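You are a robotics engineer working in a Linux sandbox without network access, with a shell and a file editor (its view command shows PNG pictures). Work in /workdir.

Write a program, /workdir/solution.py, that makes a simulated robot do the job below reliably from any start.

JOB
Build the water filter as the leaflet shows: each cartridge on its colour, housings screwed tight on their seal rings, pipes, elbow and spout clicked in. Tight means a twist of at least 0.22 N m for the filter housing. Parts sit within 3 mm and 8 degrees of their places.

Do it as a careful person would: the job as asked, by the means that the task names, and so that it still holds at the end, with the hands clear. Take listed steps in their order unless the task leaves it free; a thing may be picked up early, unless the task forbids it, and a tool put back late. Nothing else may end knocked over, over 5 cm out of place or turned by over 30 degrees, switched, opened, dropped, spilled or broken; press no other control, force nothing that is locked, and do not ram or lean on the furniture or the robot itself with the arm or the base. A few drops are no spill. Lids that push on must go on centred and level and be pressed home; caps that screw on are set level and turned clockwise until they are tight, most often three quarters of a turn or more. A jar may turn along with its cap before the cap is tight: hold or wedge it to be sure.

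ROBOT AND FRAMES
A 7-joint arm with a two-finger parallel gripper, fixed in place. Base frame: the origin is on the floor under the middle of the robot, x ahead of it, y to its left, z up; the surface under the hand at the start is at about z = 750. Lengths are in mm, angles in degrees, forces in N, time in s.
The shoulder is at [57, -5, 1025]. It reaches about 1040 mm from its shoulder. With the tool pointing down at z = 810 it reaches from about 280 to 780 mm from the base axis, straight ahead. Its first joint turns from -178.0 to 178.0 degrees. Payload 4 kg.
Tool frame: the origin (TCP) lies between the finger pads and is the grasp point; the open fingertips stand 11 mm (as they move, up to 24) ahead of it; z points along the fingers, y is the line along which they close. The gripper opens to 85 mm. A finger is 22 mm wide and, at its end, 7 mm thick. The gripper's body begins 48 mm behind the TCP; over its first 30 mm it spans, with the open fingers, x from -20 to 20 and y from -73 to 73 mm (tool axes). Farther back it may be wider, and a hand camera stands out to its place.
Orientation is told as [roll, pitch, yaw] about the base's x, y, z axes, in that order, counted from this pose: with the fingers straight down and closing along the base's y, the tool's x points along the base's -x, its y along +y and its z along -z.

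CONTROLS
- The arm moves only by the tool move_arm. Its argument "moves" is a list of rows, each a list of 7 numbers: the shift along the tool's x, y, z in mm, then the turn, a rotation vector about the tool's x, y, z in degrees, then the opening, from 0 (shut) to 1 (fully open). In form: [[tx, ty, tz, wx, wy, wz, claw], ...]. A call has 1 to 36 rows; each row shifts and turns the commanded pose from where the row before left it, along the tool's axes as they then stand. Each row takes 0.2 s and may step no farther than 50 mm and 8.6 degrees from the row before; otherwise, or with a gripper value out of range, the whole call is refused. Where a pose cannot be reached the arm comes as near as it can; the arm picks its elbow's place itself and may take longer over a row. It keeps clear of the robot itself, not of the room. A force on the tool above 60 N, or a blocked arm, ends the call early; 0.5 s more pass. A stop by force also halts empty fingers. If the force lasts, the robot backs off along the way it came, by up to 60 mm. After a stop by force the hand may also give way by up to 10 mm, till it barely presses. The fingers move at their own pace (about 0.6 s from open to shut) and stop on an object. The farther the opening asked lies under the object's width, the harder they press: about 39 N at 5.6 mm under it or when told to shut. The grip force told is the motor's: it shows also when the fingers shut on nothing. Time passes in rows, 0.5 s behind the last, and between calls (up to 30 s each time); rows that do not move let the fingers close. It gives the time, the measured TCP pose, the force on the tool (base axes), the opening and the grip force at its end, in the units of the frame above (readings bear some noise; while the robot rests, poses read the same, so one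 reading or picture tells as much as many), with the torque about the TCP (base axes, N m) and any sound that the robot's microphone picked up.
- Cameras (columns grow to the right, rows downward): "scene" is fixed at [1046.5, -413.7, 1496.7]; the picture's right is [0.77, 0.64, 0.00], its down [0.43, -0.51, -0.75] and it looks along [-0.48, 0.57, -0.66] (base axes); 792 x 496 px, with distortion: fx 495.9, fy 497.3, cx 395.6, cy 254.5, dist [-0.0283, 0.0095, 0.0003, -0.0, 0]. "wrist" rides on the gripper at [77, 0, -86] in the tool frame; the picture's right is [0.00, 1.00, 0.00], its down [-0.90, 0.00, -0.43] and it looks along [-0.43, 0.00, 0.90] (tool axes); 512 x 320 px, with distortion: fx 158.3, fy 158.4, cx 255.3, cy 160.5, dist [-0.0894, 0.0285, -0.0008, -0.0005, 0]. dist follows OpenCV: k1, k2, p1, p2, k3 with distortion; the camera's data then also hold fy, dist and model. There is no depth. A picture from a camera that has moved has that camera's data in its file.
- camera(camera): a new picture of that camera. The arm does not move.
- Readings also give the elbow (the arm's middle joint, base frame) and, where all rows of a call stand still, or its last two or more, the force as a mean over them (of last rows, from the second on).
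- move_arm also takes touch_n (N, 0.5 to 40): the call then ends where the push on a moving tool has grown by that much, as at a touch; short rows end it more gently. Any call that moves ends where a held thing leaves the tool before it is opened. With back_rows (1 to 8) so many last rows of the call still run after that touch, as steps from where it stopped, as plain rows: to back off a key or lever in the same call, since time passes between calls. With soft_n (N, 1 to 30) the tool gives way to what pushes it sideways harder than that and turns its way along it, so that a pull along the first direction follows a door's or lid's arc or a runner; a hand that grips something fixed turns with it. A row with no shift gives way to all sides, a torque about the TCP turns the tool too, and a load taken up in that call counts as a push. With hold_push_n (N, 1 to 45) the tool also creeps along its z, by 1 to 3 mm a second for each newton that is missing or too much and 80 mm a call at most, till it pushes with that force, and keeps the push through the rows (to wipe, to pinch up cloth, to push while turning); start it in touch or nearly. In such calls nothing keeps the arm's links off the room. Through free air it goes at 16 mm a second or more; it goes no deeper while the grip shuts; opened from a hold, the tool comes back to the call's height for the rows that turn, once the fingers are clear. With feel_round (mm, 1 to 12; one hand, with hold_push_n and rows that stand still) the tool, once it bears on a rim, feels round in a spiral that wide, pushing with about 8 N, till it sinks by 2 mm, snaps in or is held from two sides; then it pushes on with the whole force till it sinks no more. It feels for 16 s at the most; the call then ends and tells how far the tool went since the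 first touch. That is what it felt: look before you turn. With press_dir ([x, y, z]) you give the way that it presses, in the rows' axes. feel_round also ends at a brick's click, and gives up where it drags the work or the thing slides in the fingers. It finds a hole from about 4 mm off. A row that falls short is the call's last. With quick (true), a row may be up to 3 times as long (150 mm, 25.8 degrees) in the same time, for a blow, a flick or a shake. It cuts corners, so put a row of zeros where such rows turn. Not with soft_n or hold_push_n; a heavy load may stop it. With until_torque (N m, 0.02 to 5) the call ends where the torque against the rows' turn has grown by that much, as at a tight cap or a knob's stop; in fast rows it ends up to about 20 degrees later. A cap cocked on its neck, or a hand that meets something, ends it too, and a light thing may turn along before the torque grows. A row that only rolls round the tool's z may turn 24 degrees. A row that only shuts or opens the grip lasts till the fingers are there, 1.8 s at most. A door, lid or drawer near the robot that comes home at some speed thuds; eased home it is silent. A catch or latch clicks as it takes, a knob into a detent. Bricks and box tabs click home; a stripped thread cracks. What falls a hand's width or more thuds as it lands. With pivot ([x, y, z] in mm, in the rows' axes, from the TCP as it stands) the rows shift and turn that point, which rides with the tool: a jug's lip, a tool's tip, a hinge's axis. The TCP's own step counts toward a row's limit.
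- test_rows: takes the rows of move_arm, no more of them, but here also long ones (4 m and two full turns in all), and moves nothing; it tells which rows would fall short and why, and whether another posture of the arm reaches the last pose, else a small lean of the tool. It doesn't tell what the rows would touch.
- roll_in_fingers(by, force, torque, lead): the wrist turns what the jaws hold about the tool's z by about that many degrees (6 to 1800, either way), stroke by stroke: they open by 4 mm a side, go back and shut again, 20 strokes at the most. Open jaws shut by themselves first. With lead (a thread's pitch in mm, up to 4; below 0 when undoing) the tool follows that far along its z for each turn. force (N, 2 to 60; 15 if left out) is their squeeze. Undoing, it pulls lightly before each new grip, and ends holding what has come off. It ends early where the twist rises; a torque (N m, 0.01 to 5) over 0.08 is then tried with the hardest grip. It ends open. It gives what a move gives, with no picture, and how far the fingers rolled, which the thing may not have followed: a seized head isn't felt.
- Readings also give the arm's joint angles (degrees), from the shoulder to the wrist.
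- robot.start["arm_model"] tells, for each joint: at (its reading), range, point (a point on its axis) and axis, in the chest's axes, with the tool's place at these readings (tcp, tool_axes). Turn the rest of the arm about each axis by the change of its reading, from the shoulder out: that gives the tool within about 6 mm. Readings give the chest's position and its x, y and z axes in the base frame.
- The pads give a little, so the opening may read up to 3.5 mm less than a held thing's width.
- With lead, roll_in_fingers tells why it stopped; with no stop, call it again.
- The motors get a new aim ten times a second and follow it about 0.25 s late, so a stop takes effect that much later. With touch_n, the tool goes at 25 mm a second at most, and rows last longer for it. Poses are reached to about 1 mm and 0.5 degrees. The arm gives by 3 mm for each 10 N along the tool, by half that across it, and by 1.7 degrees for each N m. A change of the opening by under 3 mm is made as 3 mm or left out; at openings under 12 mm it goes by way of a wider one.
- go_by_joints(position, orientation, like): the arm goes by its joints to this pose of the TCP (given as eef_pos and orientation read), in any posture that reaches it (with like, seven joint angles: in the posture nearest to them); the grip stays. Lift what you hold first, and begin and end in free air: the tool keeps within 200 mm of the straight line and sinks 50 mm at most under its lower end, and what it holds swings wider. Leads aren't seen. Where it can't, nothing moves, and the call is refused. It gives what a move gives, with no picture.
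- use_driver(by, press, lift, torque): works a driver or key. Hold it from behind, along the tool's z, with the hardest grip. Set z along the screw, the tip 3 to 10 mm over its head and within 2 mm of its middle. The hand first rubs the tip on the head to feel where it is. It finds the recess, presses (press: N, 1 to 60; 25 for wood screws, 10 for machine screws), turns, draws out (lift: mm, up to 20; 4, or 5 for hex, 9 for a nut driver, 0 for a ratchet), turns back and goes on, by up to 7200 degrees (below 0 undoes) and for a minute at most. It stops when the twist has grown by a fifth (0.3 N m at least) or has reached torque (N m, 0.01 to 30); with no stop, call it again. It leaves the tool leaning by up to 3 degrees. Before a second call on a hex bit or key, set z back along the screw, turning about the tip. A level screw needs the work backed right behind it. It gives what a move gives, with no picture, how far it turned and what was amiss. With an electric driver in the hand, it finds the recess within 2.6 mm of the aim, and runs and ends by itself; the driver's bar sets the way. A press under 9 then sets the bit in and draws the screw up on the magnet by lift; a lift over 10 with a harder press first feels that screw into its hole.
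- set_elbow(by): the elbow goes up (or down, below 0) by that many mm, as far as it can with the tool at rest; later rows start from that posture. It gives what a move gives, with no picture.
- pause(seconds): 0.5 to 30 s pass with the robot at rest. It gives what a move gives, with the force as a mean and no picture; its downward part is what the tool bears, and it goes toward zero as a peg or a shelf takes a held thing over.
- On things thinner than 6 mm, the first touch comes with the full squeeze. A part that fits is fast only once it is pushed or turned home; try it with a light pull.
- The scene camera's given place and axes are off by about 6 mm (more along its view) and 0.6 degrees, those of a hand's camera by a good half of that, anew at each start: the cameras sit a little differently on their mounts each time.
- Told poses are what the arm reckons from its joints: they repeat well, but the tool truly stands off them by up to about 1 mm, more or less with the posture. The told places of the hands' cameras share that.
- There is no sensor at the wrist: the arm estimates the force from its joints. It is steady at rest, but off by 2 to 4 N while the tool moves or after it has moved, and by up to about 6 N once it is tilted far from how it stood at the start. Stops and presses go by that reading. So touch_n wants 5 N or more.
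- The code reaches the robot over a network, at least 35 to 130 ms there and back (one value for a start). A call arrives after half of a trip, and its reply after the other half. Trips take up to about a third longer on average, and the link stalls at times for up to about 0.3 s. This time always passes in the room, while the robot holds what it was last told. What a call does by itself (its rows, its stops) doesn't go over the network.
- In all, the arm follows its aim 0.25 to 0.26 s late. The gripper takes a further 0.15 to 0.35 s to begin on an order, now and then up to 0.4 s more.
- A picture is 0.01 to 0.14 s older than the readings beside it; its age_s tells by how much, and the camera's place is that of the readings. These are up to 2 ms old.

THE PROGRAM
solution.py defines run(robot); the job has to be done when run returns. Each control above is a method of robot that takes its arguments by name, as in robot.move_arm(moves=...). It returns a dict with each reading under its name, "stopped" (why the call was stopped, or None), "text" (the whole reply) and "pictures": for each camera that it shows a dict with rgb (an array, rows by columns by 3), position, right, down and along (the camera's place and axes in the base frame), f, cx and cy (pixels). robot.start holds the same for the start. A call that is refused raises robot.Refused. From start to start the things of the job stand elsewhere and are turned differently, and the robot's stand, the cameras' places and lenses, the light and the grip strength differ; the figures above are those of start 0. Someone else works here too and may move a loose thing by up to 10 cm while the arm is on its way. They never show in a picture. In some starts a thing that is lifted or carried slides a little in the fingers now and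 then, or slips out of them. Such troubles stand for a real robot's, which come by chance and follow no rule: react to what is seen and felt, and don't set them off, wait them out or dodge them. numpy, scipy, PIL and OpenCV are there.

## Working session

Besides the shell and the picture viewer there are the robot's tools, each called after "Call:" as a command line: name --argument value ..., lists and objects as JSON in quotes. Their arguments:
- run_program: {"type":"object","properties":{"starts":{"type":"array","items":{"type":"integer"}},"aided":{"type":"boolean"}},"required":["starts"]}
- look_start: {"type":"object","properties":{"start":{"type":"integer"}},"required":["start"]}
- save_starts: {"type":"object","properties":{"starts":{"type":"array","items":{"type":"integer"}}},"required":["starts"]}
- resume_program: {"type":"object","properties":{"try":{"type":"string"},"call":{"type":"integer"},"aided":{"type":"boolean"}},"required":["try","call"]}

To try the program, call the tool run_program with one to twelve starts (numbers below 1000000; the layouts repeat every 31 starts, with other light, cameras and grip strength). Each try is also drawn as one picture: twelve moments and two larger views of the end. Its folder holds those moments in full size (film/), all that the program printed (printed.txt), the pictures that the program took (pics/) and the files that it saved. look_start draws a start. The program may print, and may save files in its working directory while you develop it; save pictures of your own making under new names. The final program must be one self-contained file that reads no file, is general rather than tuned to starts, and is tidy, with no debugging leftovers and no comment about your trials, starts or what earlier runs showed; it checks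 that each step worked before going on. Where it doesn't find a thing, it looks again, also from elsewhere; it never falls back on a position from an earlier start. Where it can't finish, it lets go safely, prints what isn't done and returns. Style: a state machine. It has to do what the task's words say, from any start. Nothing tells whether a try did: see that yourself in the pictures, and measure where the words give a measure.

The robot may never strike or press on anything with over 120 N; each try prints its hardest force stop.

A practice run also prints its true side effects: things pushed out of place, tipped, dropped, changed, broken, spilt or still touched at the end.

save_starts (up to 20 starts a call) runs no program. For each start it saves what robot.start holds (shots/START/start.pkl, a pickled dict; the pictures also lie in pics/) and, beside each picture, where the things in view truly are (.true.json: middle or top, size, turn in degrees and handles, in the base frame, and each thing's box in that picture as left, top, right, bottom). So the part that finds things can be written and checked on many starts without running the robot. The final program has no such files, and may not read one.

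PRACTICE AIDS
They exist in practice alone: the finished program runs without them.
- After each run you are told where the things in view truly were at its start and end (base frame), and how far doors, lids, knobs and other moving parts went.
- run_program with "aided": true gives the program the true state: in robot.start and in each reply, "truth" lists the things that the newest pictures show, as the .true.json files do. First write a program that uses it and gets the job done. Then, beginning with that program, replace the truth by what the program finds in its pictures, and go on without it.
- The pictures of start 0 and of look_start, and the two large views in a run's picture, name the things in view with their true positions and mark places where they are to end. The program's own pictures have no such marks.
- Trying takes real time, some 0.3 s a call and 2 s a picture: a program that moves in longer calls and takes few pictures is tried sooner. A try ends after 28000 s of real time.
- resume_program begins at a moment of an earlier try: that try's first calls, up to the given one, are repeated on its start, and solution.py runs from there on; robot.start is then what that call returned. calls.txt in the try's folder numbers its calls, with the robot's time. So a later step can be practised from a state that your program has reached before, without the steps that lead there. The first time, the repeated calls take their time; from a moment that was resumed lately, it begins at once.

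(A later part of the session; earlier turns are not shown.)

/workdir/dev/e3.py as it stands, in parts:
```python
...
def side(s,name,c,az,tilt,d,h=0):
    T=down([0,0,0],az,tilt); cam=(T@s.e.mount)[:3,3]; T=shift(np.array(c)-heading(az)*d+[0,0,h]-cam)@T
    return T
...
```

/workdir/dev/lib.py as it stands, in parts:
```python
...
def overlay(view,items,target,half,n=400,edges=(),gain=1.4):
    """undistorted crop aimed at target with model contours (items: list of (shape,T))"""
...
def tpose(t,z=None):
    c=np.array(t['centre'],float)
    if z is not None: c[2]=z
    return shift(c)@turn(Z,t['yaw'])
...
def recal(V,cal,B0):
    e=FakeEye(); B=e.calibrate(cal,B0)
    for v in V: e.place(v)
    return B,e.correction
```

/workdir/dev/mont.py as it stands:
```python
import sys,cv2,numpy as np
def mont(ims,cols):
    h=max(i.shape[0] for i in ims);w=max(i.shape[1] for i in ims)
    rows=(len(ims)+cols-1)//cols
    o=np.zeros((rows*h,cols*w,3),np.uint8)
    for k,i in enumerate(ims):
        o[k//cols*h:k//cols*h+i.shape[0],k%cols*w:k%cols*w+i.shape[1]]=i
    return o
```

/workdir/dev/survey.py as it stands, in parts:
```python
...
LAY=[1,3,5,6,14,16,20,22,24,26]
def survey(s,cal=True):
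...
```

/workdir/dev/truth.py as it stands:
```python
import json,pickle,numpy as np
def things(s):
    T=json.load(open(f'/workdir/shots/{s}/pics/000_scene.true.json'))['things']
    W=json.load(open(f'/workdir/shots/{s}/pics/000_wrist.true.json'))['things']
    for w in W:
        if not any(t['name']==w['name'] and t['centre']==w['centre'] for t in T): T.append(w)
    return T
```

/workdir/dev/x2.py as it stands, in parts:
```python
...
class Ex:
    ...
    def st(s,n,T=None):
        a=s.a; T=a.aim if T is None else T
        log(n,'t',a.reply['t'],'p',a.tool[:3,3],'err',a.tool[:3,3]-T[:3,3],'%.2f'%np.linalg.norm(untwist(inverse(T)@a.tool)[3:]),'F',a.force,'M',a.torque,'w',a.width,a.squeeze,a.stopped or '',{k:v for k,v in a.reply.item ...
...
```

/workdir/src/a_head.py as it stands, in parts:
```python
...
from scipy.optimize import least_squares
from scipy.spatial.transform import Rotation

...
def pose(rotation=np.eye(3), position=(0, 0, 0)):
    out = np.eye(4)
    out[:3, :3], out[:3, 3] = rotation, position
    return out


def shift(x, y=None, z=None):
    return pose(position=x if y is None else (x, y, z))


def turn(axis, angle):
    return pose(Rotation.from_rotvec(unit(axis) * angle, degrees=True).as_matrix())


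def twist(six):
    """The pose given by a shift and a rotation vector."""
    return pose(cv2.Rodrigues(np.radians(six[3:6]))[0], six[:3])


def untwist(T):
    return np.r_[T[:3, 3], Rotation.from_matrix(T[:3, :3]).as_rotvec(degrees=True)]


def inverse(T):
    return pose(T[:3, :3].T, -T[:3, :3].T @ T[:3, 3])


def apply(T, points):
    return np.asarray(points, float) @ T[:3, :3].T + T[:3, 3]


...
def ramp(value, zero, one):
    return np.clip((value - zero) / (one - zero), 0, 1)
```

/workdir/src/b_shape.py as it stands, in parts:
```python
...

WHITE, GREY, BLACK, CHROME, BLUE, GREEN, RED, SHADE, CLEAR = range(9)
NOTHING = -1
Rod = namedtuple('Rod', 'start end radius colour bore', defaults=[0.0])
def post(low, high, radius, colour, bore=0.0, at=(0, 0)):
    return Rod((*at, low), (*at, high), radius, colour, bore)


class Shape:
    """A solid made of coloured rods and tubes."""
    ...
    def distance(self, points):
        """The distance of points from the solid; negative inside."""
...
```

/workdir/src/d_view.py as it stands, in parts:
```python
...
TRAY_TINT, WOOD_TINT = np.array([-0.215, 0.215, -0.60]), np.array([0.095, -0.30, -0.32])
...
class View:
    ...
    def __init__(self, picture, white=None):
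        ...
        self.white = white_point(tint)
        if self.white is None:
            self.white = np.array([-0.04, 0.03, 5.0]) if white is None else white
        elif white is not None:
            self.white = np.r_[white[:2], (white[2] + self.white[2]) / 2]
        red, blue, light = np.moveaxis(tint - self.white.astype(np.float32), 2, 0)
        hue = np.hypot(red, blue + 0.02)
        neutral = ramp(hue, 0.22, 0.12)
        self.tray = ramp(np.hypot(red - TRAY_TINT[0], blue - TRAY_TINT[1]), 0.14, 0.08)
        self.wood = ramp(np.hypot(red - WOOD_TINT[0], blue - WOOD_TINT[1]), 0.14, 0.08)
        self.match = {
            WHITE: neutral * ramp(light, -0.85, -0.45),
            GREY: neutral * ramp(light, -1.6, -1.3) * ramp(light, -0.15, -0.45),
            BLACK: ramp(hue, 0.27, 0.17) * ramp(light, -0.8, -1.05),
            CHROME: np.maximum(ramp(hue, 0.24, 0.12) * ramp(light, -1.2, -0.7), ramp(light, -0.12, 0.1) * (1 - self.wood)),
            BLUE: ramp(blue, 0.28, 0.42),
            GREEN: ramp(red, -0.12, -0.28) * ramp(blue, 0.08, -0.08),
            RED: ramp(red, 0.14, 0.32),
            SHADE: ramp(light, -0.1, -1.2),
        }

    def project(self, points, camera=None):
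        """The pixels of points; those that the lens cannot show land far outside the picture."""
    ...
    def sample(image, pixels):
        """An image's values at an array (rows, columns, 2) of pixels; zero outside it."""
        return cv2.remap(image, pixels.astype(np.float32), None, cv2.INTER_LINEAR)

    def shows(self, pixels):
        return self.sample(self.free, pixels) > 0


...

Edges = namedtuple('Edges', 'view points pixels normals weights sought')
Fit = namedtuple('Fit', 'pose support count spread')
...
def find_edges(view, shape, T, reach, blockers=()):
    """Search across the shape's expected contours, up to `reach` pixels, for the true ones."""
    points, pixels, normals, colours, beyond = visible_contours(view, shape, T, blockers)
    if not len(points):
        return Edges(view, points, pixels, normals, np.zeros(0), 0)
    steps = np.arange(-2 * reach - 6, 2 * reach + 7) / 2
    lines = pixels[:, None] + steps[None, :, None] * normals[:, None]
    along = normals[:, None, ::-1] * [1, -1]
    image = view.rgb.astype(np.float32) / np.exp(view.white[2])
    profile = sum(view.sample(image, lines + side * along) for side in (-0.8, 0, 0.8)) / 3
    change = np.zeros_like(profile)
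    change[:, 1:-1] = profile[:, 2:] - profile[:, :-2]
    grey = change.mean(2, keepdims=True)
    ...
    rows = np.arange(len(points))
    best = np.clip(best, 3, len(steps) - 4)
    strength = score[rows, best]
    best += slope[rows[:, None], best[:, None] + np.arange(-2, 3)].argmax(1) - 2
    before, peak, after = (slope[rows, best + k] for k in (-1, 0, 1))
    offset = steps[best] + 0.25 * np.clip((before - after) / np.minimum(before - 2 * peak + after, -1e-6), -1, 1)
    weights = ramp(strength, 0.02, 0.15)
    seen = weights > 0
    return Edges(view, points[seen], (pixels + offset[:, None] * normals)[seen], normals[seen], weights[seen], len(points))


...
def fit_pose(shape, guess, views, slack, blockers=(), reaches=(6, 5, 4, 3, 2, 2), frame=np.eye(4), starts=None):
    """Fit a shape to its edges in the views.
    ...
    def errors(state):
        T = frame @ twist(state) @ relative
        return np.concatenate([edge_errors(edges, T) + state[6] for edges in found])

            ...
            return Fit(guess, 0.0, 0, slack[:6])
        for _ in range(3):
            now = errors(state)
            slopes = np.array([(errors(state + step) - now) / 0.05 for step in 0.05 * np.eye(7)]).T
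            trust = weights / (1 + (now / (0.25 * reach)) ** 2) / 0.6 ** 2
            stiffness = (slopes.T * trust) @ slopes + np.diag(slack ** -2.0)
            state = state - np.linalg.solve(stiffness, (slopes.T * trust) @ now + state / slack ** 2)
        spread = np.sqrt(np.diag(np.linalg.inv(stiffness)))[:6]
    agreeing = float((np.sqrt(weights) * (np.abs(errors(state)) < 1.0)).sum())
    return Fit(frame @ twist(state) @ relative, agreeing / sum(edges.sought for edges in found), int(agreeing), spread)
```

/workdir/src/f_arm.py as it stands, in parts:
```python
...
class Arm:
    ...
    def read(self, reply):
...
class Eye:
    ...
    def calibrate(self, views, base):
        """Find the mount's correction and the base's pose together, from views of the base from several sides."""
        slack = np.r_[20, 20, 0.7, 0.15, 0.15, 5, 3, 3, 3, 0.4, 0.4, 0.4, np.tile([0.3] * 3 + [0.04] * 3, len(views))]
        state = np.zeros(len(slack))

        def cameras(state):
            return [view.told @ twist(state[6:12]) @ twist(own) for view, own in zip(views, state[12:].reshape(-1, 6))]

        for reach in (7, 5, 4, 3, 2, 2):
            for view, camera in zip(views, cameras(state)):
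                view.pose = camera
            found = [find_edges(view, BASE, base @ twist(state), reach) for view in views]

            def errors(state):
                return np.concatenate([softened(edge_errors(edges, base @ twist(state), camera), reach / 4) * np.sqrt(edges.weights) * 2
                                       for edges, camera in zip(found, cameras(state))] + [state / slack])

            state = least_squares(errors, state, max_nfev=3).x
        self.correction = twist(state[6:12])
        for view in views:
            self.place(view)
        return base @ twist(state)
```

View /workdir/dev/z.png

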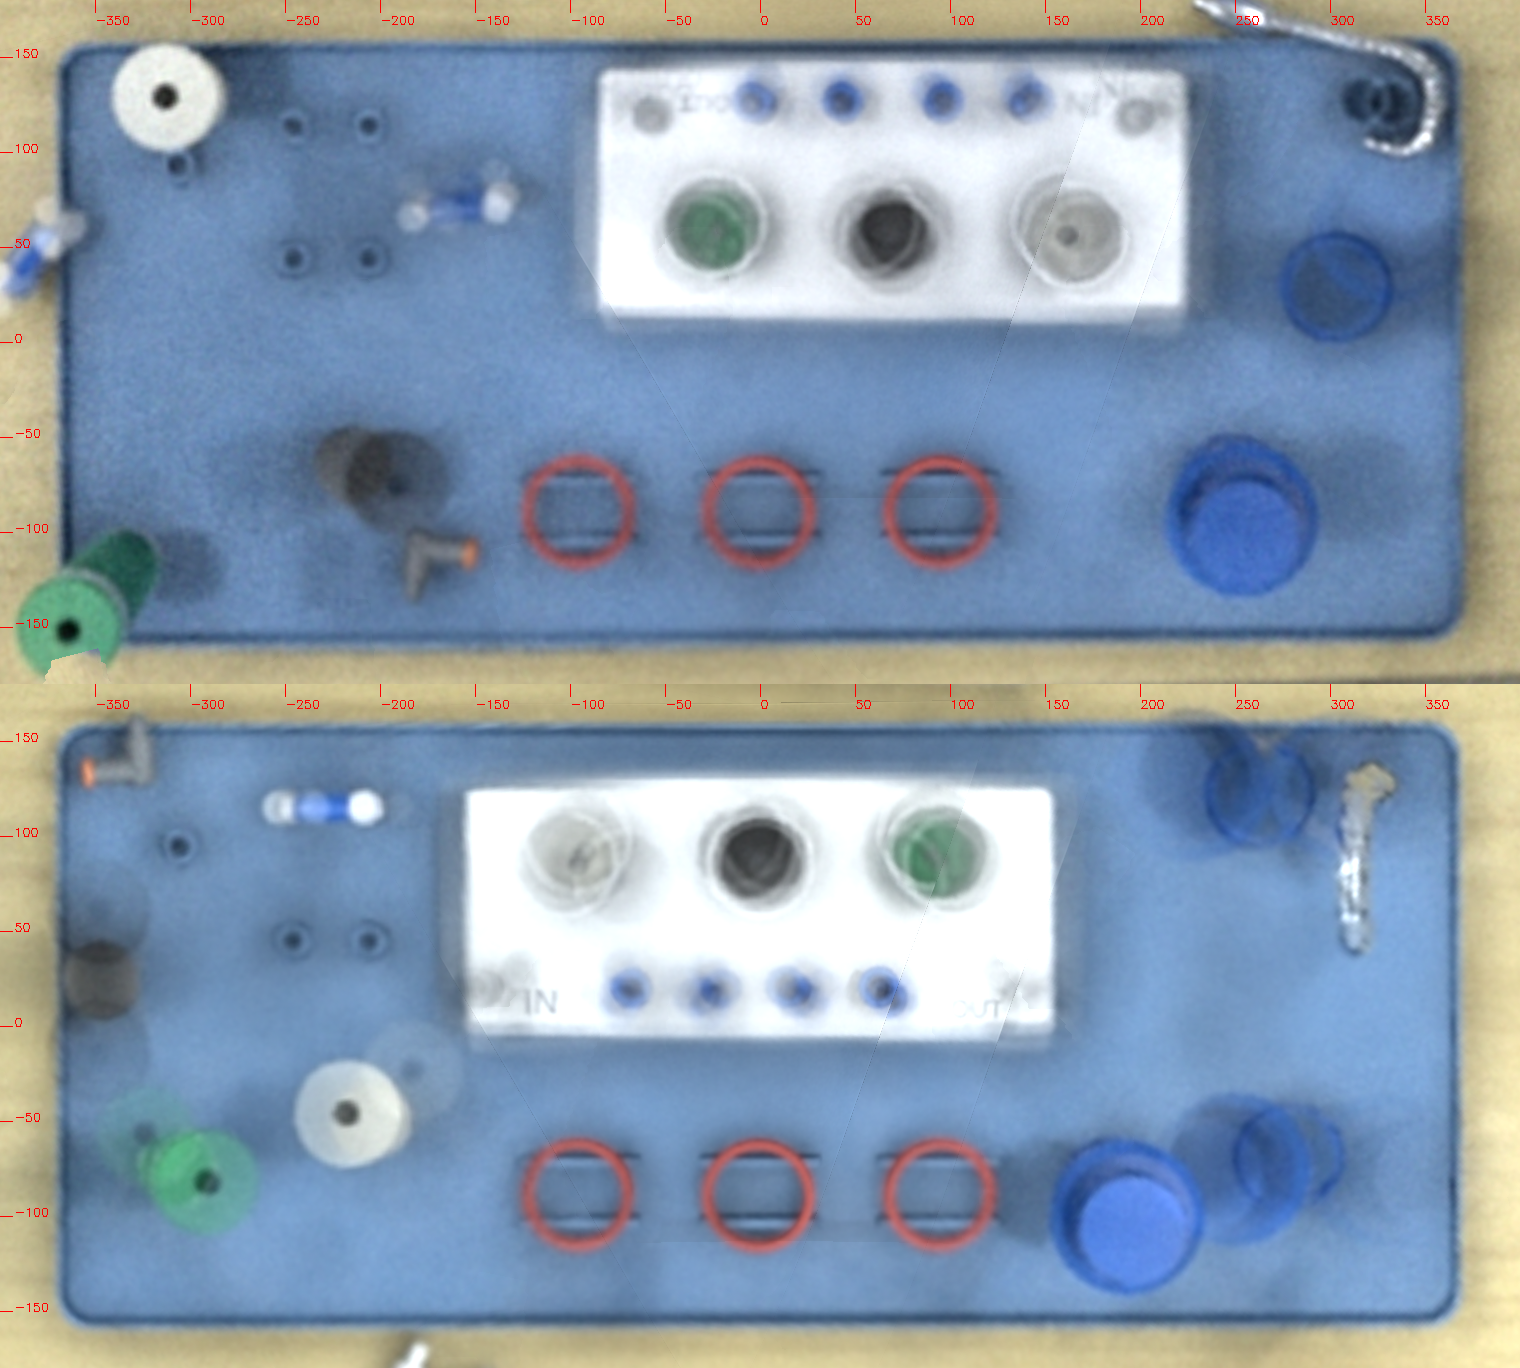

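```bash
cd /workdir; python3 - <<'EOF'
p='src/b_shape.py'; s=open(p).read()
s=s.replace("WHITE, GREY, BLACK, CHROME, BLUE, GREEN, RED, SHADE, CLEAR = range(9)","WHITE, PALE, GREY, BLACK, CHROME, BLUE, GREEN, RED, SLATE, WOOD, SHADE, CLEAR = range(12)")
s+='''def lattice(xs, ys, zs):
    return np.stack(np.meshgrid(xs, ys, zs, indexing='ij'), -1).reshape(-1, 3).astype(float)


def outline(half_x, half_y, z, spacing):
    """Points round a level rectangle."""
    xs, ys = (np.linspace(-half, half, 2 + int(2 * half / spacing)) for half in (half_x, half_y))
    return np.vstack([lattice(xs, [-half_y, half_y], [z]), lattice([-half_x, half_x], ys[1:-1], [z])])


'''
open(p,'w').write(s)
p='src/d_view.py'; s=open(p).read()
s=s.replace('''        self.tray = ramp(np.hypot(red - TRAY_TINT[0], blue - TRAY_TINT[1]), 0.14, 0.08)
        self.wood = ramp(np.hypot(red - WOOD_TINT[0], blue - WOOD_TINT[1]), 0.14, 0.08)
''','''        wood = ramp(np.hypot(red - WOOD_TINT[0], blue - WOOD_TINT[1]), 0.14, 0.08)
''').replace("(1 - self.wood)","(1 - wood)").replace('''            GREY: neutral''','''            PALE: neutral * ramp(light, -1.4, -1.0),
            GREY: neutral''').replace('''            SHADE: ramp''','''            SLATE: ramp(np.hypot(red - TRAY_TINT[0], blue - TRAY_TINT[1]), 0.14, 0.08),
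            WOOD: wood,
            SHADE: ramp''')
s=s.replace("Edges = namedtuple('Edges', 'view points pixels normals weights sought')","Edges = namedtuple('Edges', 'view points pixels normals weights colours sought')")
s=s.replace("np.zeros(0), 0)","np.zeros(0), colours, colours)")
s=s.replace("    return Edges(view, points[seen], (pixels + offset[:, None] * normals)[seen], normals[seen], weights[seen], len(points))",
"    found = pixels + offset[:, None] * normals\n    return Edges(view, points[seen], found[seen], normals[seen], weights[seen], colours[seen], colours)")
s=s.replace('''    agreeing = float((np.sqrt(weights) * (np.abs(errors(state)) < 1.0)).sum())
    return Fit(frame @ twist(state) @ relative, agreeing / sum(edges.sought for edges in found), int(agreeing), spread)
''','''    agreeing = np.bincount(np.concatenate([edges.colours for edges in found]),
                           np.sqrt(weights) * (np.abs(errors(state)) < 1.0), CLEAR)
    sought = np.bincount(np.concatenate([edges.sought for edges in found]), minlength=CLEAR)
    overall = agreeing.sum() / sought.sum()
    weakest = ((agreeing + 3 * overall) / (sought + 3)).min()
    return Fit(frame @ twist(state) @ relative, float(np.sqrt(overall * weakest)), int(agreeing.sum()), spread)
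''')
open(p,'w').write(s)
EOF
cat > src/c_parts.py <<'EOF'
# ---------------------------------------------------------------------------------------------- the kit

TABLE_Z, TRAY_Z = 749.7, 754.7

# The base's frame lies under its middle, with x from IN to OUT and the sockets on the -y side.
DECK, SOCKET_TOP, NECK_TOP = 36.0, 50.0, 53.0
BASE_HALF = np.array([155.0, 64.0])
PIPE_SEATS, INLET, OUTLET = ((-42.5, -42), (42.5, -42)), (-132, -42), (132, -42)
NECKS = ((-85, 22), (0, 22), (85, 22))
STEM, STEM_RADIUS = 11.0, 4.0

BASE = Shape([post(DECK, SOCKET_TOP, 8.6, BLUE, 4.6, (x + dx, y)) for x, y in PIPE_SEATS for dx in (-20, 20)]
             + [post(DECK, SOCKET_TOP, 8.5, GREY, 4.9, at) for at in (INLET, OUTLET)]
             + [post(DECK, NECK_TOP, 23.5, WHITE, 20.1, at) for at in NECKS], backdrop=WHITE)

# The tray's frame lies on its floor, with the rails for the rings on the -y side.
TRAY_HALF = np.array([370.0, 160.0])
TRAY = Shape([post(0, 11, 8.5, SLATE, 4.8, at) for at in ((-245, 115), (-205, 115), (-245, 45), (-205, 45), (-305, 95))]
             + [post(0, 36, 13.5, SLATE, 10.5, (315, 125))]
             + [Rod((x - 31, y, 7), (x + 31, y, 7), 2, SLATE) for x in (-95, 0, 95) for y in (-104, -72)]
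             + [Rod((-368, y, 4), (368, y, 4), 3, SLATE) for y in (-158, 158)]
             + [Rod((x, -158, 4), (x, 158, 4), 3, SLATE) for x in (-368, 368)])

# Each part's frame lies at its lowest point, with z up as it is mounted.
PIPE = Shape([rod for x in (-20, 20) for rod in (post(0, STEM, STEM_RADIUS, PALE, at=(x, 0)),
                                                post(STEM, 34, 7.9, PALE, at=(x, 0)), post(34, 37, 6.6, PALE, at=(x, 0)))]
             + [Rod((-13, 0, 29.2), (13, 0, 29.2), 6.2, BLUE)])
ELBOW = Shape([post(0, STEM, STEM_RADIUS, GREY), post(STEM, 34, 7.9, GREY), post(34, 37, 6.6, GREY),
               Rod((0, 0, 29), (-25.5, 0, 29), 7, GREY), Rod((-25.5, 0, 29), (-29, 0, 29), 7.9, RED)])
HOOK = [(0, 25 * np.cos(a) - 25, 113 + 25 * np.sin(a)) for a in np.linspace(0, np.pi, 9)] + [(0, -50, 105)]
SPOUT = Shape([post(0, STEM, STEM_RADIUS, CHROME), post(STEM, 38, 9, CHROME), post(38, 113, 5, CHROME)]
              + [Rod(start, end, 5, CHROME) for start, end in zip(HOOK, HOOK[1:])])
RING = Shape([post(0.4, 4.6, 29, RED, 24.3)])
SEDIMENT, CARBON, MINERAL = (Shape([post(0, 99, 19.3, colour, 4.6)]) for colour in (PALE, BLACK, GREEN))
HOUSING = Shape([post(0, 8, 27.6, BLUE, 24.5), post(8, 99.5, 26.8, CLEAR, 24.5), post(99.5, 103.5, 27.4, BLUE),
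                 post(103.5, 127, 16.9, BLUE)])


EOF
cat > src/d_xsearch.py <<'EOF'
# ---------------------------------------------------------------------------------------------- searching

Marks = namedtuple('Marks', 'points colour wanted')
Guess = namedtuple('Guess', 'score pose')


class Evidence:
    """How well the views agree that a colour is at the places of a level grid, at any height."""

    LEVEL, COARSE, BORDER = 6.0, 4, 0

    def __init__(self, views, centre, half, step=3.0):
        self.views, self.step = views, step
        self.cells = int(np.ceil(2 * half / step / self.COARSE))
        self.size = self.cells * self.COARSE
        self.corner = np.asarray(centre)[:2] - step * (self.size - 1) / 2
        self.known = {}

    def layer(self, colour, level):
        if (colour, level) not in self.known:
            ticks = (np.arange(self.cells) * self.COARSE + (self.COARSE - 1) / 2) * self.step
            points = lattice(ticks + self.corner[0], ticks + self.corner[1], [level * self.LEVEL]).reshape(self.cells, -1, 3)
            total, weight = np.zeros((2, self.size, self.size), np.float32)
            for view in self.views:
                nearness = (300 / np.linalg.norm(points - view.pose[:3, 3], axis=2)) ** 4
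                fine = cv2.resize(np.dstack([view.project(points), nearness]).astype(np.float32), (self.size, self.size))
                trust = fine[..., 2] * view.shows(fine[..., :2])
                total += trust * view.sample(view.match[colour], fine[..., :2])
                weight += trust
            self.known[colour, level] = total / np.maximum(weight, 1e-6)
        return self.known[colour, level]

    def scores(self, pattern, yaw):
        """How well a pattern of marks, turned by yaw, fits with its origin at each place of the grid."""
        score = np.ones((self.size, self.size), np.float32)
        for marks in pattern:
            total = np.zeros_like(score)
            points = apply(turn(Z, yaw), marks.points) / [self.step, self.step, self.LEVEL]
            for i, j, level in np.rint(points).astype(int):
                to, source = (tuple(slice(max(0, k), max(0, self.size + min(0, k))) for k in (sign * i, sign * j)) for sign in (-1, 1))
                total[to] += self.layer(marks.colour, level)[source]
            score *= total / len(points) if marks.wanted else 1 - total / len(points)
        return score

    def search(self, pattern, yaws, count=1, apart=20.0):
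        """The best guesses, some way apart, for the pattern's pose."""
        best, best_yaw = np.zeros((2, self.size, self.size), np.float32)
        for yaw in yaws:
            score = self.scores(pattern, yaw)
            best_yaw[score > best] = yaw
            best = np.maximum(best, score)
        guesses = []
        for _ in range(count):
            i, j = np.unravel_index(best.argmax(), best.shape)
            place = shift(*(self.corner + self.step * np.array([i, j])), 0) @ turn(Z, best_yaw[i, j])
            guesses.append(Guess(float(best[i, j]), place))
            cv2.circle(best, (int(j), int(i)), int(apart / self.step), 0, -1)
        return guesses


def thinned(points, count):
    """A few of the points, spread out evenly."""
    chosen, gap = [], np.linalg.norm(points - points.mean(0), axis=1)
    for _ in range(min(count, len(points))):
        chosen.append(points[gap.argmax()])
        gap = np.minimum(gap, np.linalg.norm(points - chosen[-1], axis=1)) if len(chosen) > 1 else np.linalg.norm(points - chosen[0], axis=1)
    return np.array(chosen)


def pattern_of(shape, rest):
    """Marks for a shape that rests in a pose: its colours within it, and its main colour absent round it."""
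    cores = {}
    for i, rod in enumerate(shape.rods):
        line = np.linspace(rod.start, rod.end, 3 + 2 * int(shape.length[i] / 8))[1:-1]
        if rod.bore:
            middle = (rod.radius + rod.bore) / 2
            line = (line[:, None] + middle * shape.circle(i, middle, 10)).reshape(-1, 3)
        if rod.colour != CLEAR and not (rod.bore and CLEAR in shape.colour):
            cores.setdefault(rod.colour, []).append(apply(rest, line))
    pattern = [Marks(thinned(np.vstack(lines), 20), colour, True) for colour, lines in cores.items()]
    main = max(pattern, key=lambda marks: len(marks.points))
    ticks = np.arange(-shape.reach - 15, shape.reach + 15, 2.0)
    plane = lattice(ticks, ticks, [np.median(main.points[:, 2])])
    gap = KDTree(apply(rest, shape.skin)[:, :2]).query(plane[:, :2])[0]
    outside = shape.distance(apply(inverse(rest), plane)) > 0
    return pattern + [Marks(thinned(plane[(gap > 8) & (gap < 11) & outside], 20), main.colour, False)]


def resting(shape, orientation, floor):
    """The shape's pose when it rests in an orientation on a floor, with its middle over the origin."""
    lowest = apply(orientation, shape.skin)[:, 2].min()
    return shift(*-apply(orientation, shape.middle)[:2], floor - lowest) @ orientation


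def best_views(views, point, count):
    """The nearest views that show a point."""
    showing = [view for view in views if view.shows(view.project(np.array([[point]]))).all()]
    return sorted(showing, key=lambda view: np.linalg.norm(view.pose[:3, 3] - point))[:count]


EOF
sed -i 's/_circle/circle/g' src/b_shape.py; sed -i 's/^from scipy.spatial.transform/from scipy.spatial import KDTree\nfrom scipy.spatial.transform/' src/a_head.py
mv src/d_xsearch.py src/d_w_search.py; ls src
cat > dev/tsearch.py <<'EOF'
exec(open('/workdir/dev/survey.py').read().split("if __name")[0])
I=np.eye(4)
K={'link pipe':(PIPE,[(I,753,180),(turn(X,90),753,360)],2),
'inlet elbow':(ELBOW,[(turn(X,90),753,360),(turn(X,-90),753,360)],1),
'filter spout':(SPOUT,[(turn(Y,90),753,360),(turn(Y,-90),753,360),(I,756,360)],1),
'seal ring':(RING,[(I,764,0),(I,753,0)],3),
'sediment cartridge':(SEDIMENT,[(I,754,0),(turn(X,90),753,180)],1),'carbon cartridge':(CARBON,[(I,754,0),(turn(X,90),753,180)],1),'mineral cartridge':(MINERAL,[(I,754,0),(turn(X,90),753,180)],1),
'filter housing':(HOUSING,[(I,754,0),(turn(X,90),753,360)],3)}
for s in [int(a) for a in sys.argv[1:]] or LAY:
    V,B=survey(s); V=[v for v in V if v.name!='start']; t0=time.time()
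    E=Evidence(V,apply(B,[0,0,0]),520); print('== layout',s)
    for n,(sh,rests,cnt) in K.items():
        G=[]
        for k,(R,z,per) in enumerate(rests):
            r=resting(sh,R,z); G+=[(g.score,g.pose@r,k) for g in E.search(pattern_of(sh,r),np.arange(0,max(per,1),10 if sh.reach>60 else 15),cnt+2)]
        G.sort(key=lambda g:-g[0]); out=''; C=np.array([t['centre'] for t in things(s) if t['name']==n])
        for sc,T,k in G[:cnt+3]:
            f=fit_pose(sh,T,best_views(V,apply(T,sh.middle),4),[4,4,4,10,10,8]); d=np.linalg.norm(C-apply(f.pose,sh.middle),axis=1).min()
            out+=' %s%.2f/%.2f r%d d%.0f |'%('*' if d<6 else '',sc,f.support,k,d)
        print(n[:14].ljust(14),out)
    print('time %.1f'%(time.time()-t0))
EOF
python3 dev/tsearch.py 3 14
```

```text
a_head.py
b_shape.py
c_parts.py
d_view.py
d_w_search.py
e_hand.py
f_arm.py
== layout 3
link pipe       *0.76/0.89 r0 d1 | *0.55/0.85 r1 d1 | 0.35/0.35 r1 d18 | 0.31/0.33 r0 d15 | 0.29/0.16 r1 d597 |
inlet elbow     *0.57/0.75 r0 d1 | 0.48/0.39 r1 d10 | 0.44/0.52 r1 d715 | 0.38/0.46 r0 d735 |
filter spout    0.66/0.03 r2 d779 | 0.65/0.02 r2 d762 | *0.63/0.62 r0 d4 | 0.62/0.00 r2 d789 |
seal ring       *0.97/0.98 r0 d1 | *0.97/0.99 r0 d1 | *0.96/0.98 r0 d1 | *0.75/1.00 r1 d1 | *0.68/0.98 r1 d1 | *0.62/0.98 r1 d1 |
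sediment cartr  0.74/0.06 r1 d981 | 0.72/0.35 r1 d983 | 0.70/0.07 r1 d989 | 0.61/0.29 r0 d311 |
carbon cartrid  0.69/0.16 r0 d238 | 0.67/0.28 r1 d402 | 0.66/0.18 r1 d374 | *0.63/0.83 r0 d1 |
mineral cartri  *0.65/0.83 r0 d1 | 0.54/0.17 r0 d406 | 0.49/0.14 r1 d32 | 0.47/0.18 r1 d42 |
filter housing  0.92/0.06 r1 d484 | 0.92/0.07 r1 d530 | *0.88/0.81 r0 d1 | 0.88/0.10 r1 d499 | 0.88/0.08 r1 d509 | *0.88/0.86 r0 d1 |
time 6.6
== layout 14
link pipe       *0.66/0.93 r0 d1 | *0.61/0.82 r1 d2 | 0.45/0.38 r1 d19 | 0.33/0.51 r0 d14 | 0.23/0.19 r1 d24 |
inlet elbow     *0.56/0.72 r0 d1 | 0.45/0.46 r1 d14 | 0.41/0.22 r0 d879 | 0.39/0.89 r1 d894 |
filter spout    *0.67/0.65 r0 d2 | 0.65/0.04 r2 d828 | 0.65/0.04 r2 d1066 | 0.63/0.13 r0 d321 |
seal ring       *0.98/0.99 r0 d1 | *0.96/1.00 r0 d1 | *0.96/0.97 r0 d1 | *0.75/0.99 r1 d1 | *0.65/0.98 r1 d1 | *0.62/1.00 r1 d1 |
sediment cartr  0.70/0.40 r1 d717 | 0.69/0.54 r1 d1009 | 0.66/0.30 r1 d420 | 0.65/0.13 r0 d419 |
carbon cartrid  *0.71/0.76 r0 d1 | 0.65/0.13 r0 d326 | 0.52/0.53 r1 d634 | 0.51/0.00 r1 d525 |
mineral cartri  *0.63/0.79 r0 d2 | 0.52/0.15 r0 d424 | 0.50/0.23 r1 d26 | 0.48/0.19 r1 d46 |
filter housing  *0.92/0.87 r0 d1 | 0.91/0.09 r1 d503 | 0.90/0.10 r1 d550 | 0.90/0.13 r1 d538 | 0.89/0.08 r1 d560 | *0.89/0.82 r0 d1 |
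time 6.6
```

```bash
cd /workdir; python3 - <<'EOF'
p='src/b_shape.py'; s=open(p).read()
s=s.replace("SLATE, WOOD, SHADE","SLATE, GROUND, SHADE")
open(p,'w').write(s)
p='src/d_view.py'; s=open(p).read()
s=s.replace('''        wood = ramp''','''        slate = ramp(np.hypot(red - TRAY_TINT[0], blue - TRAY_TINT[1]), 0.14, 0.08)
        wood = ramp''').replace('''            SLATE: ramp(np.hypot(red - TRAY_TINT[0], blue - TRAY_TINT[1]), 0.14, 0.08),
            WOOD: wood,''','''            SLATE: slate,
            GROUND: np.maximum(slate, wood),''')
open(p,'w').write(s)
p='src/d_w_search.py'; s=open(p).read()
s=s.replace("& outside], 20), main.colour, False)]","& outside], 20), GROUND, True)]")
open(p,'w').write(s)
EOF
python3 dev/tsearch.py | grep -v -e ring -e time
```

```text
== layout 1
link pipe       *0.64/0.86 r0 d1 | *0.48/0.93 r0 d2 | 0.26/0.36 r1 d7 | 0.18/0.65 r1 d7 | 0.15/0.19 r1 d297 |
inlet elbow     *0.60/0.76 r0 d1 | 0.47/0.42 r1 d15 | 0.15/0.40 r1 d23 | *0.11/0.34 r1 d3 |
filter spout    *0.67/0.55 r0 d4 | 0.61/0.13 r2 d593 | 0.58/0.19 r2 d613 | 0.58/0.28 r1 d14 |
sediment cartr  *0.62/0.92 r0 d2 | 0.59/0.23 r1 d48 | 0.54/0.42 r1 d242 | 0.53/0.17 r1 d27 |
carbon cartrid  *0.59/0.82 r0 d1 | 0.50/0.21 r1 d46 | 0.49/0.13 r1 d36 | *0.46/0.81 r0 d1 |
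mineral cartri  0.53/0.30 r1 d42 | 0.51/0.22 r1 d33 | *0.42/0.69 r0 d5 | *0.40/0.78 r0 d4 |
filter housing  *0.80/0.79 r0 d1 | 0.80/0.08 r1 d658 | 0.74/0.04 r1 d684 | 0.74/0.07 r1 d44 | 0.73/0.11 r1 d470 | 0.70/0.06 r1 d647 |
== layout 3
link pipe       *0.71/0.89 r0 d1 | *0.54/0.85 r1 d1 | 0.35/0.35 r1 d18 | 0.28/0.33 r0 d15 | 0.24/0.51 r1 d12 |
inlet elbow     *0.52/0.75 r0 d1 | 0.45/0.39 r1 d10 | *0.29/0.39 r1 d4 | 0.22/0.34 r0 d28 |
filter spout    0.54/0.18 r2 d658 | 0.54/0.33 r2 d291 | 0.53/0.30 r1 d683 | 0.53/0.16 r2 d590 |
sediment cartr  0.54/0.34 r1 d197 | 0.54/0.30 r1 d40 | *0.53/0.98 r0 d1 | 0.52/0.43 r1 d158 |
carbon cartrid  *0.59/0.84 r0 d1 | 0.46/0.08 r1 d35 | 0.43/0.15 r1 d48 | 0.43/0.12 r1 d35 |
mineral cartri  *0.51/0.83 r0 d1 | 0.42/0.14 r1 d32 | 0.40/0.19 r1 d37 | 0.38/0.14 r1 d23 |
filter housing  0.81/0.11 r1 d507 | 0.77/0.08 r1 d510 | 0.77/0.10 r1 d534 | *0.76/0.82 r0 d1 | 0.74/0.00 r0 d583 | *0.71/0.86 r0 d1 |
== layout 5
link pipe       *0.50/0.73 r1 d2 | *0.42/0.91 r0 d1 | 0.19/0.42 r1 d21 | 0.14/0.22 r0 d224 | 0.14/0.24 r0 d190 |
inlet elbow     *0.51/0.74 r0 d2 | 0.37/0.48 r1 d15 | *0.23/0.28 r1 d4 | 0.15/0.31 r0 d25 |
filter spout    *0.70/0.54 r2 d1 | 0.55/0.21 r2 d655 | 0.54/0.23 r2 d668 | 0.51/0.25 r0 d531 |
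sediment cartr  *0.61/0.98 r0 d1 | 0.55/0.35 r1 d187 | 0.54/0.14 r1 d40 | 0.53/0.39 r1 d119 |
carbon cartrid  *0.53/0.79 r0 d2 | 0.42/0.23 r1 d51 | 0.41/0.16 r1 d53 | 0.41/0.17 r1 d36 |
mineral cartri  *0.51/0.80 r0 d1 | 0.41/0.12 r1 d34 | 0.39/0.25 r1 d42 | 0.38/0.07 r1 d28 |
filter housing  *0.85/0.86 r0 d0 | *0.78/0.82 r0 d2 | *0.76/0.80 r0 d1 | 0.73/0.08 r1 d57 | 0.73/0.06 r1 d50 | 0.71/0.16 r1 d63 |
== layout 6
link pipe       *0.63/0.88 r0 d3 | *0.51/0.85 r0 d3 | 0.17/0.69 r1 d7 | *0.16/0.70 r1 d4 | 0.15/0.24 r0 d230 |
inlet elbow     *0.70/0.75 r0 d3 | 0.55/0.45 r1 d12 | 0.32/0.31 r1 d6 | 0.31/0.32 r0 d21 |
filter spout    0.55/0.26 r2 d600 | 0.49/0.49 r1 d552 | 0.49/0.16 r2 d424 | 0.48/0.16 r2 d458 |
sediment cartr  *0.57/0.91 r0 d3 | 0.54/0.35 r1 d154 | 0.51/0.14 r1 d25 | 0.49/0.40 r1 d108 |
carbon cartrid  *0.54/0.81 r0 d3 | 0.37/0.12 r1 d29 | 0.34/0.21 r1 d48 | *0.34/0.82 r0 d4 |
mineral cartri  *0.47/0.86 r0 d3 | 0.44/0.29 r1 d54 | 0.41/0.26 r1 d45 | 0.39/0.18 r1 d31 |
filter housing  *0.87/0.88 r0 d2 | 0.87/0.10 r1 d507 | 0.83/0.11 r1 d480 | 0.77/0.08 r1 d463 | 0.74/0.12 r1 d72 | 0.71/0.10 r1 d504 |
== layout 14
link pipe       *0.59/0.93 r0 d1 | *0.57/0.81 r1 d2 | 0.43/0.38 r1 d19 | 0.30/0.51 r0 d14 | 0.20/0.19 r1 d24 |
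inlet elbow     *0.49/0.72 r0 d1 | 0.40/0.46 r1 d14 | 0.18/0.22 r0 d879 | 0.13/0.27 r0 d876 |
filter spout    0.61/0.22 r2 d66 | 0.57/0.20 r2 d68 | *0.55/0.65 r0 d2 | 0.53/0.14 r2 d666 |
sediment cartr  0.55/0.30 r1 d204 | 0.53/0.37 r1 d164 | 0.53/0.12 r1 d38 | *0.52/0.96 r0 d1 |
carbon cartrid  *0.57/0.75 r0 d1 | 0.43/0.15 r1 d31 | 0.40/0.12 r1 d39 | *0.37/0.75 r0 d1 |
mineral cartri  *0.51/0.79 r0 d2 | 0.45/0.15 r1 d29 | 0.43/0.16 r1 d32 | 0.42/0.19 r1 d45 |
filter housing  0.83/0.10 r1 d550 | 0.81/0.11 r1 d528 | *0.77/0.82 r0 d1 | 0.77/0.05 r1 d500 | 0.76/0.09 r1 d503 | *0.73/0.92 r0 d2 |
== layout 16
link pipe       *0.71/0.93 r0 d1 | 0.25/0.46 r1 d14 | *0.20/0.59 r0 d1 | 0.17/0.54 r1 d10 | 0.14/0.23 r0 d301 |
inlet elbow     *0.30/0.78 r0 d1 | 0.29/0.51 r1 d18 | 0.23/0.45 r1 d10 | 0.21/0.50 r0 d7 |
filter spout    0.63/0.65 r0 d6 | 0.50/0.26 r0 d59 | 0.49/0.24 r1 d478 | 0.48/0.24 r1 d493 |
sediment cartr  *0.57/0.96 r0 d1 | 0.55/0.38 r1 d165 | 0.55/0.12 r1 d33 | 0.51/0.39 r1 d99 |
carbon cartrid  *0.56/0.83 r0 d1 | 0.44/0.11 r1 d33 | 0.43/0.22 r1 d53 | 0.41/0.10 r1 d39 |
mineral cartri  0.45/0.20 r1 d30 | *0.40/0.75 r0 d1 | 0.38/0.24 r1 d45 | 0.36/0.14 r1 d36 |
filter housing  0.81/0.07 r1 d528 | *0.78/0.83 r0 d1 | 0.75/0.07 r1 d512 | 0.73/0.06 r1 d546 | *0.71/0.87 r0 d1 | *0.68/0.92 r0 d1 |
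== layout 20
link pipe       *0.62/0.85 r0 d2 | *0.46/0.88 r0 d0 | 0.22/0.19 r1 d515 | 0.21/0.16 r0 d545 | 0.20/0.31 r0 d625 |
inlet elbow     *0.60/0.82 r0 d1 | 0.57/0.33 r1 d14 | 0.23/0.37 r1 d24 | *0.23/0.49 r0 d2 |
filter spout    *0.79/0.74 r0 d4 | *0.59/0.33 r1 d3 | 0.59/0.25 r2 d685 | 0.56/0.24 r2 d693 |
sediment cartr  0.55/0.27 r1 d256 | *0.54/0.94 r0 d1 | 0.54/0.39 r1 d201 | 0.53/0.30 r1 d451 |
carbon cartrid  *0.59/0.83 r0 d1 | 0.47/0.16 r1 d41 | 0.46/0.19 r1 d34 | 0.40/0.15 r1 d51 |
mineral cartri  0.49/0.16 r1 d38 | *0.47/0.85 r0 d1 | 0.46/0.21 r1 d55 | 0.41/0.20 r1 d32 |
filter housing  0.89/0.06 r1 d600 | 0.87/0.04 r1 d147 | 0.83/0.13 r1 d159 | 0.83/0.00 r1 d118 | 0.83/0.10 r1 d136 | *0.83/0.90 r0 d1 |
== layout 22
link pipe       *0.64/0.88 r0 d1 | *0.57/0.94 r0 d1 | 0.16/0.19 r1 d15 | 0.15/0.22 r0 d167 | 0.15/0.12 r1 d454 |
inlet elbow     *0.35/0.64 r0 d1 | 0.29/0.46 r1 d19 | 0.26/0.21 r0 d30 | *0.22/0.13 r1 d5 |
filter spout    *0.71/0.50 r0 d1 | 0.57/0.19 r2 d606 | 0.57/0.18 r2 d598 | 0.55/0.31 r0 d44 |
sediment cartr  *0.53/0.97 r0 d1 | 0.53/0.31 r1 d43 | 0.52/0.14 r1 d32 | 0.52/0.36 r1 d198 |
carbon cartrid  *0.54/0.82 r0 d2 | 0.44/0.15 r1 d45 | 0.44/0.13 r1 d38 | 0.38/0.19 r1 d49 |
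mineral cartri  *0.50/0.79 r0 d2 | 0.47/0.18 r1 d31 | 0.43/0.31 r1 d47 | 0.41/0.10 r1 d37 |
filter housing  *0.80/0.89 r0 d2 | 0.76/0.09 r1 d411 | 0.74/0.07 r1 d506 | *0.73/0.95 r0 d2 | 0.72/0.09 r1 d68 | 0.71/0.06 r1 d480 |
== layout 24
link pipe       *0.65/0.85 r0 d1 | *0.51/0.96 r0 d1 | *0.22/0.45 r1 d5 | 0.21/0.38 r1 d11 | 0.18/0.12 r1 d497 |
inlet elbow     *0.61/0.59 r0 d2 | 0.53/0.44 r1 d10 | 0.17/0.17 r0 d9 | 0.16/0.20 r1 d29 |
filter spout    *0.84/0.74 r0 d3 | 0.70/0.31 r2 d699 | *0.62/0.73 r0 d3 | 0.62/0.13 r2 d687 |
sediment cartr  0.55/0.28 r1 d282 | 0.53/0.38 r1 d224 | 0.52/0.43 r1 d391 | *0.52/0.91 r0 d1 |
carbon cartrid  *0.54/0.83 r0 d1 | 0.39/0.13 r1 d46 | 0.39/0.16 r1 d32 | *0.36/0.56 r0 d1 |
mineral cartri  *0.52/0.81 r0 d1 | 0.49/0.11 r1 d34 | 0.46/0.17 r1 d30 | 0.40/0.20 r1 d55 |
filter housing  0.84/0.09 r1 d583 | 0.78/0.07 r1 d599 | 0.78/0.08 r1 d539 | *0.77/0.78 r0 d1 | 0.77/0.06 r1 d514 | 0.75/0.11 r1 d558 |
== layout 26
link pipe       *0.60/0.50 r0 d3 | *0.40/0.62 r1 d4 | *0.33/0.63 r0 d4 | 0.26/0.29 r1 d17 | 0.16/0.21 r0 d222 |
inlet elbow     *0.61/0.52 r0 d4 | 0.53/0.40 r1 d19 | 0.13/0.29 r1 d26 | 0.13/0.13 r0 d45 |
filter spout    *0.61/0.50 r0 d3 | 0.53/0.22 r1 d17 | 0.52/0.19 r2 d655 | 0.52/0.16 r2 d758 |
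sediment cartr  *0.55/0.38 r0 d3 | 0.53/0.28 r1 d231 | 0.52/0.41 r1 d167 | 0.49/0.20 r1 d416 |
carbon cartrid  *0.48/0.59 r0 d3 | 0.41/0.11 r1 d20 | 0.40/0.11 r1 d39 | *0.38/0.60 r0 d3 |
mineral cartri  *0.42/0.50 r0 d3 | 0.33/0.16 r1 d44 | 0.31/0.12 r1 d42 | 0.29/0.15 r1 d44 |
filter housing  *0.81/0.51 r0 d2 | 0.79/0.09 r1 d509 | 0.74/0.00 r0 d572 | 0.73/0.10 r1 d440 | 0.71/0.09 r1 d509 | 0.70/0.09 r1 d67 |
```

```bash
cd /workdir; cat > dev/t.py <<'EOF'
exec(open('/workdir/dev/survey.py').read().split("if __name")[0])
ims=[]
for s in LAY:
    V,B=survey(s); C=[v for v in V if v.name=='base']
    t=tpose([t for t in things(s) if t['name']=='filter base'][0],755)
    print(s,untwist(inverse(C[0].told)@C[0].pose),untwist(inverse(t)@B),[round(fit_pose(BASE,B,[v],[.01]*6,reaches=(2,)).support,2) for v in C])
    if s in(26,6): ims+=[overlay(v,[(BASE,B)],apply(B,[0,0,40]),170,400) for v in C[:4]]
cv2.imwrite('dev/z.png',mont(ims,4))
EOF
python3 dev/t.py
```

```text
1 [-0.47  0.07 -5.64 -0.32  0.04 -0.15] [ 0.97  0.72 -0.65 -0.28  0.02 -0.13] [0.7, 0.65, 0.74, 0.6, 0.67]
3 [ 2.54  0.39 -9.13 -0.3   0.01 -0.31] [-0.72  0.72 -0.88 -0.09  0.13 -0.26] [0.69, 0.69, 0.68, 0.72, 0.73]
5 [-2.42 -1.25 -2.72 -0.1  -0.04 -0.37] [-1.26 -0.03 -0.86 -0.11  0.12 -0.17] [0.66, 0.69, 0.68, 0.71, 0.75]
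6 [ 2.81 -0.39 -6.36 -0.   -0.08 -0.12] [-2.28  0.17 -1.05 -0.09  0.16 -0.02] [0.68, 0.68, 0.68, 0.73, 0.73]
14 [ 2.04 -1.71  1.84 -0.31  0.22  0.17] [-0.39 -1.19 -1.02 -0.23  0.04  0.21] [0.65, 0.67, 0.67, 0.71, 0.73]
16 [ 1.27 -1.21 -1.4  -0.16 -0.12  0.07] [ 0.16 -0.79 -0.7  -0.16 -0.08 -0.03] [0.68, 0.69, 0.66, 0.71, 0.74]
20 [ 0.58  0.48 -6.34  0.11  0.1   0.34] [-0.77  0.36 -1.23 -0.04 -0.1  -0.1 ] [0.7, 0.69, 0.69, 0.74, 0.74]
22 [ 1.45  3.33 -0.82  0.02  0.21 -0.37] [ 1.03 -1.08 -0.98 -0.11 -0.03 -0.04] [0.68, 0.67, 0.66, 0.72, 0.74]
24 [0.37 0.62 0.19 0.15 0.14 0.33] [ 0.06 -0.7  -0.82 -0.1  -0.1  -0.17] [0.69, 0.69, 0.69, 0.72, 0.76]
26 [-0.68 -3.29  2.11 -0.31 -0.5   0.87] [ 0.4   0.05 -1.96 -0.02 -0.   -1.12] [0.68, 0.7, 0.66, 0.71, 0.77]
```

```bash
cd /workdir; python3 - <<'EOF'
p='src/f_arm.py'; s=open(p).read()
s=s.replace("slack = np.r_[20, 20, 0.7, 0.15, 0.15, 5, 3, 3, 3, 0.4, 0.4, 0.4,","slack = np.r_[20, 20, 0.4, 0.1, 0.1, 5, 5, 5, 8, 0.6, 0.6, 0.6,").replace("for reach in (7, 5, 4, 3, 2, 2):\n            for view, camera","for reach in (9, 7, 5, 4, 3, 2, 2):\n            for view, camera").replace("max_nfev=3).x","max_nfev=5, x_scale=slack).x; self.st=state")
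open(p,'w').write(s)
EOF
sed -i 's/return B,e.correction/recal.st=e.st; return B,e.correction/' dev/lib.py
cat > dev/t.py <<'EOF'
exec(open('/workdir/dev/survey.py').read().split("if __name")[0])
ims=[]
for s in (3,6,26):
    V,B=survey(s); C=[v for v in V if v.name=='base']
    t=tpose([t for t in things(s) if t['name']=='filter base'][0],755)
    print(s,untwist(inverse(C[0].told)@C[0].pose),untwist(inverse(t)@B),[round(fit_pose(BASE,B,[v],[.01]*6,reaches=(2,)).support,2) for v in C]); print(recal.st[12:].reshape(-1,6)[:,:3].ravel())
    if s in(26,):
        ims+=[overlay(v,[(BASE,B)],apply(B,[0,0,40]),170,400) for v in C[:4]]
        t=[t for t in things(s) if t['name']=='sediment cartridge'][0]; T=tpose(t,754.7)
        ims+=[overlay(v,[(SEDIMENT,T)],apply(T,[0,0,50]),70,400) for v in best_views(V[1:],T[:3,3],4)]
cv2.imwrite('dev/z.png',mont(ims,4))
EOF
python3 dev/t.py
```

```text
3 [ 2.59  0.63 -9.57 -0.29  0.02 -0.36] [-0.67  0.69 -0.37 -0.05  0.09 -0.21] [0.7, 0.69, 0.68, 0.71, 0.74]
[ 0.05 -0.08  0.4  -0.09 -0.07 -0.05  0.06 -0.21 -0.08 -0.08  0.03 -0.11  0.08  0.34 -0.17]
6 [ 2.87 -0.14 -6.84  0.01 -0.08 -0.16] [-2.21  0.13 -0.5  -0.06  0.12  0.  ] [0.68, 0.67, 0.67, 0.73, 0.73]
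[-0.06  0.09  0.26 -0.06  0.12 -0.05 -0.02 -0.36  0.03  0.1  -0.08 -0.23  0.05  0.23 -0.02]
26 [-0.6  -2.96  1.33 -0.32 -0.52  0.94] [ 0.46 -0.07 -1.08 -0.01  0.   -1.19] [0.68, 0.7, 0.63, 0.71, 0.75]
[ 0.23  0.27  0.38 -0.23  0.2  -0.13 -0.33 -0.83  0.13  0.3  -0.18 -0.26  0.02  0.53 -0.12]
```

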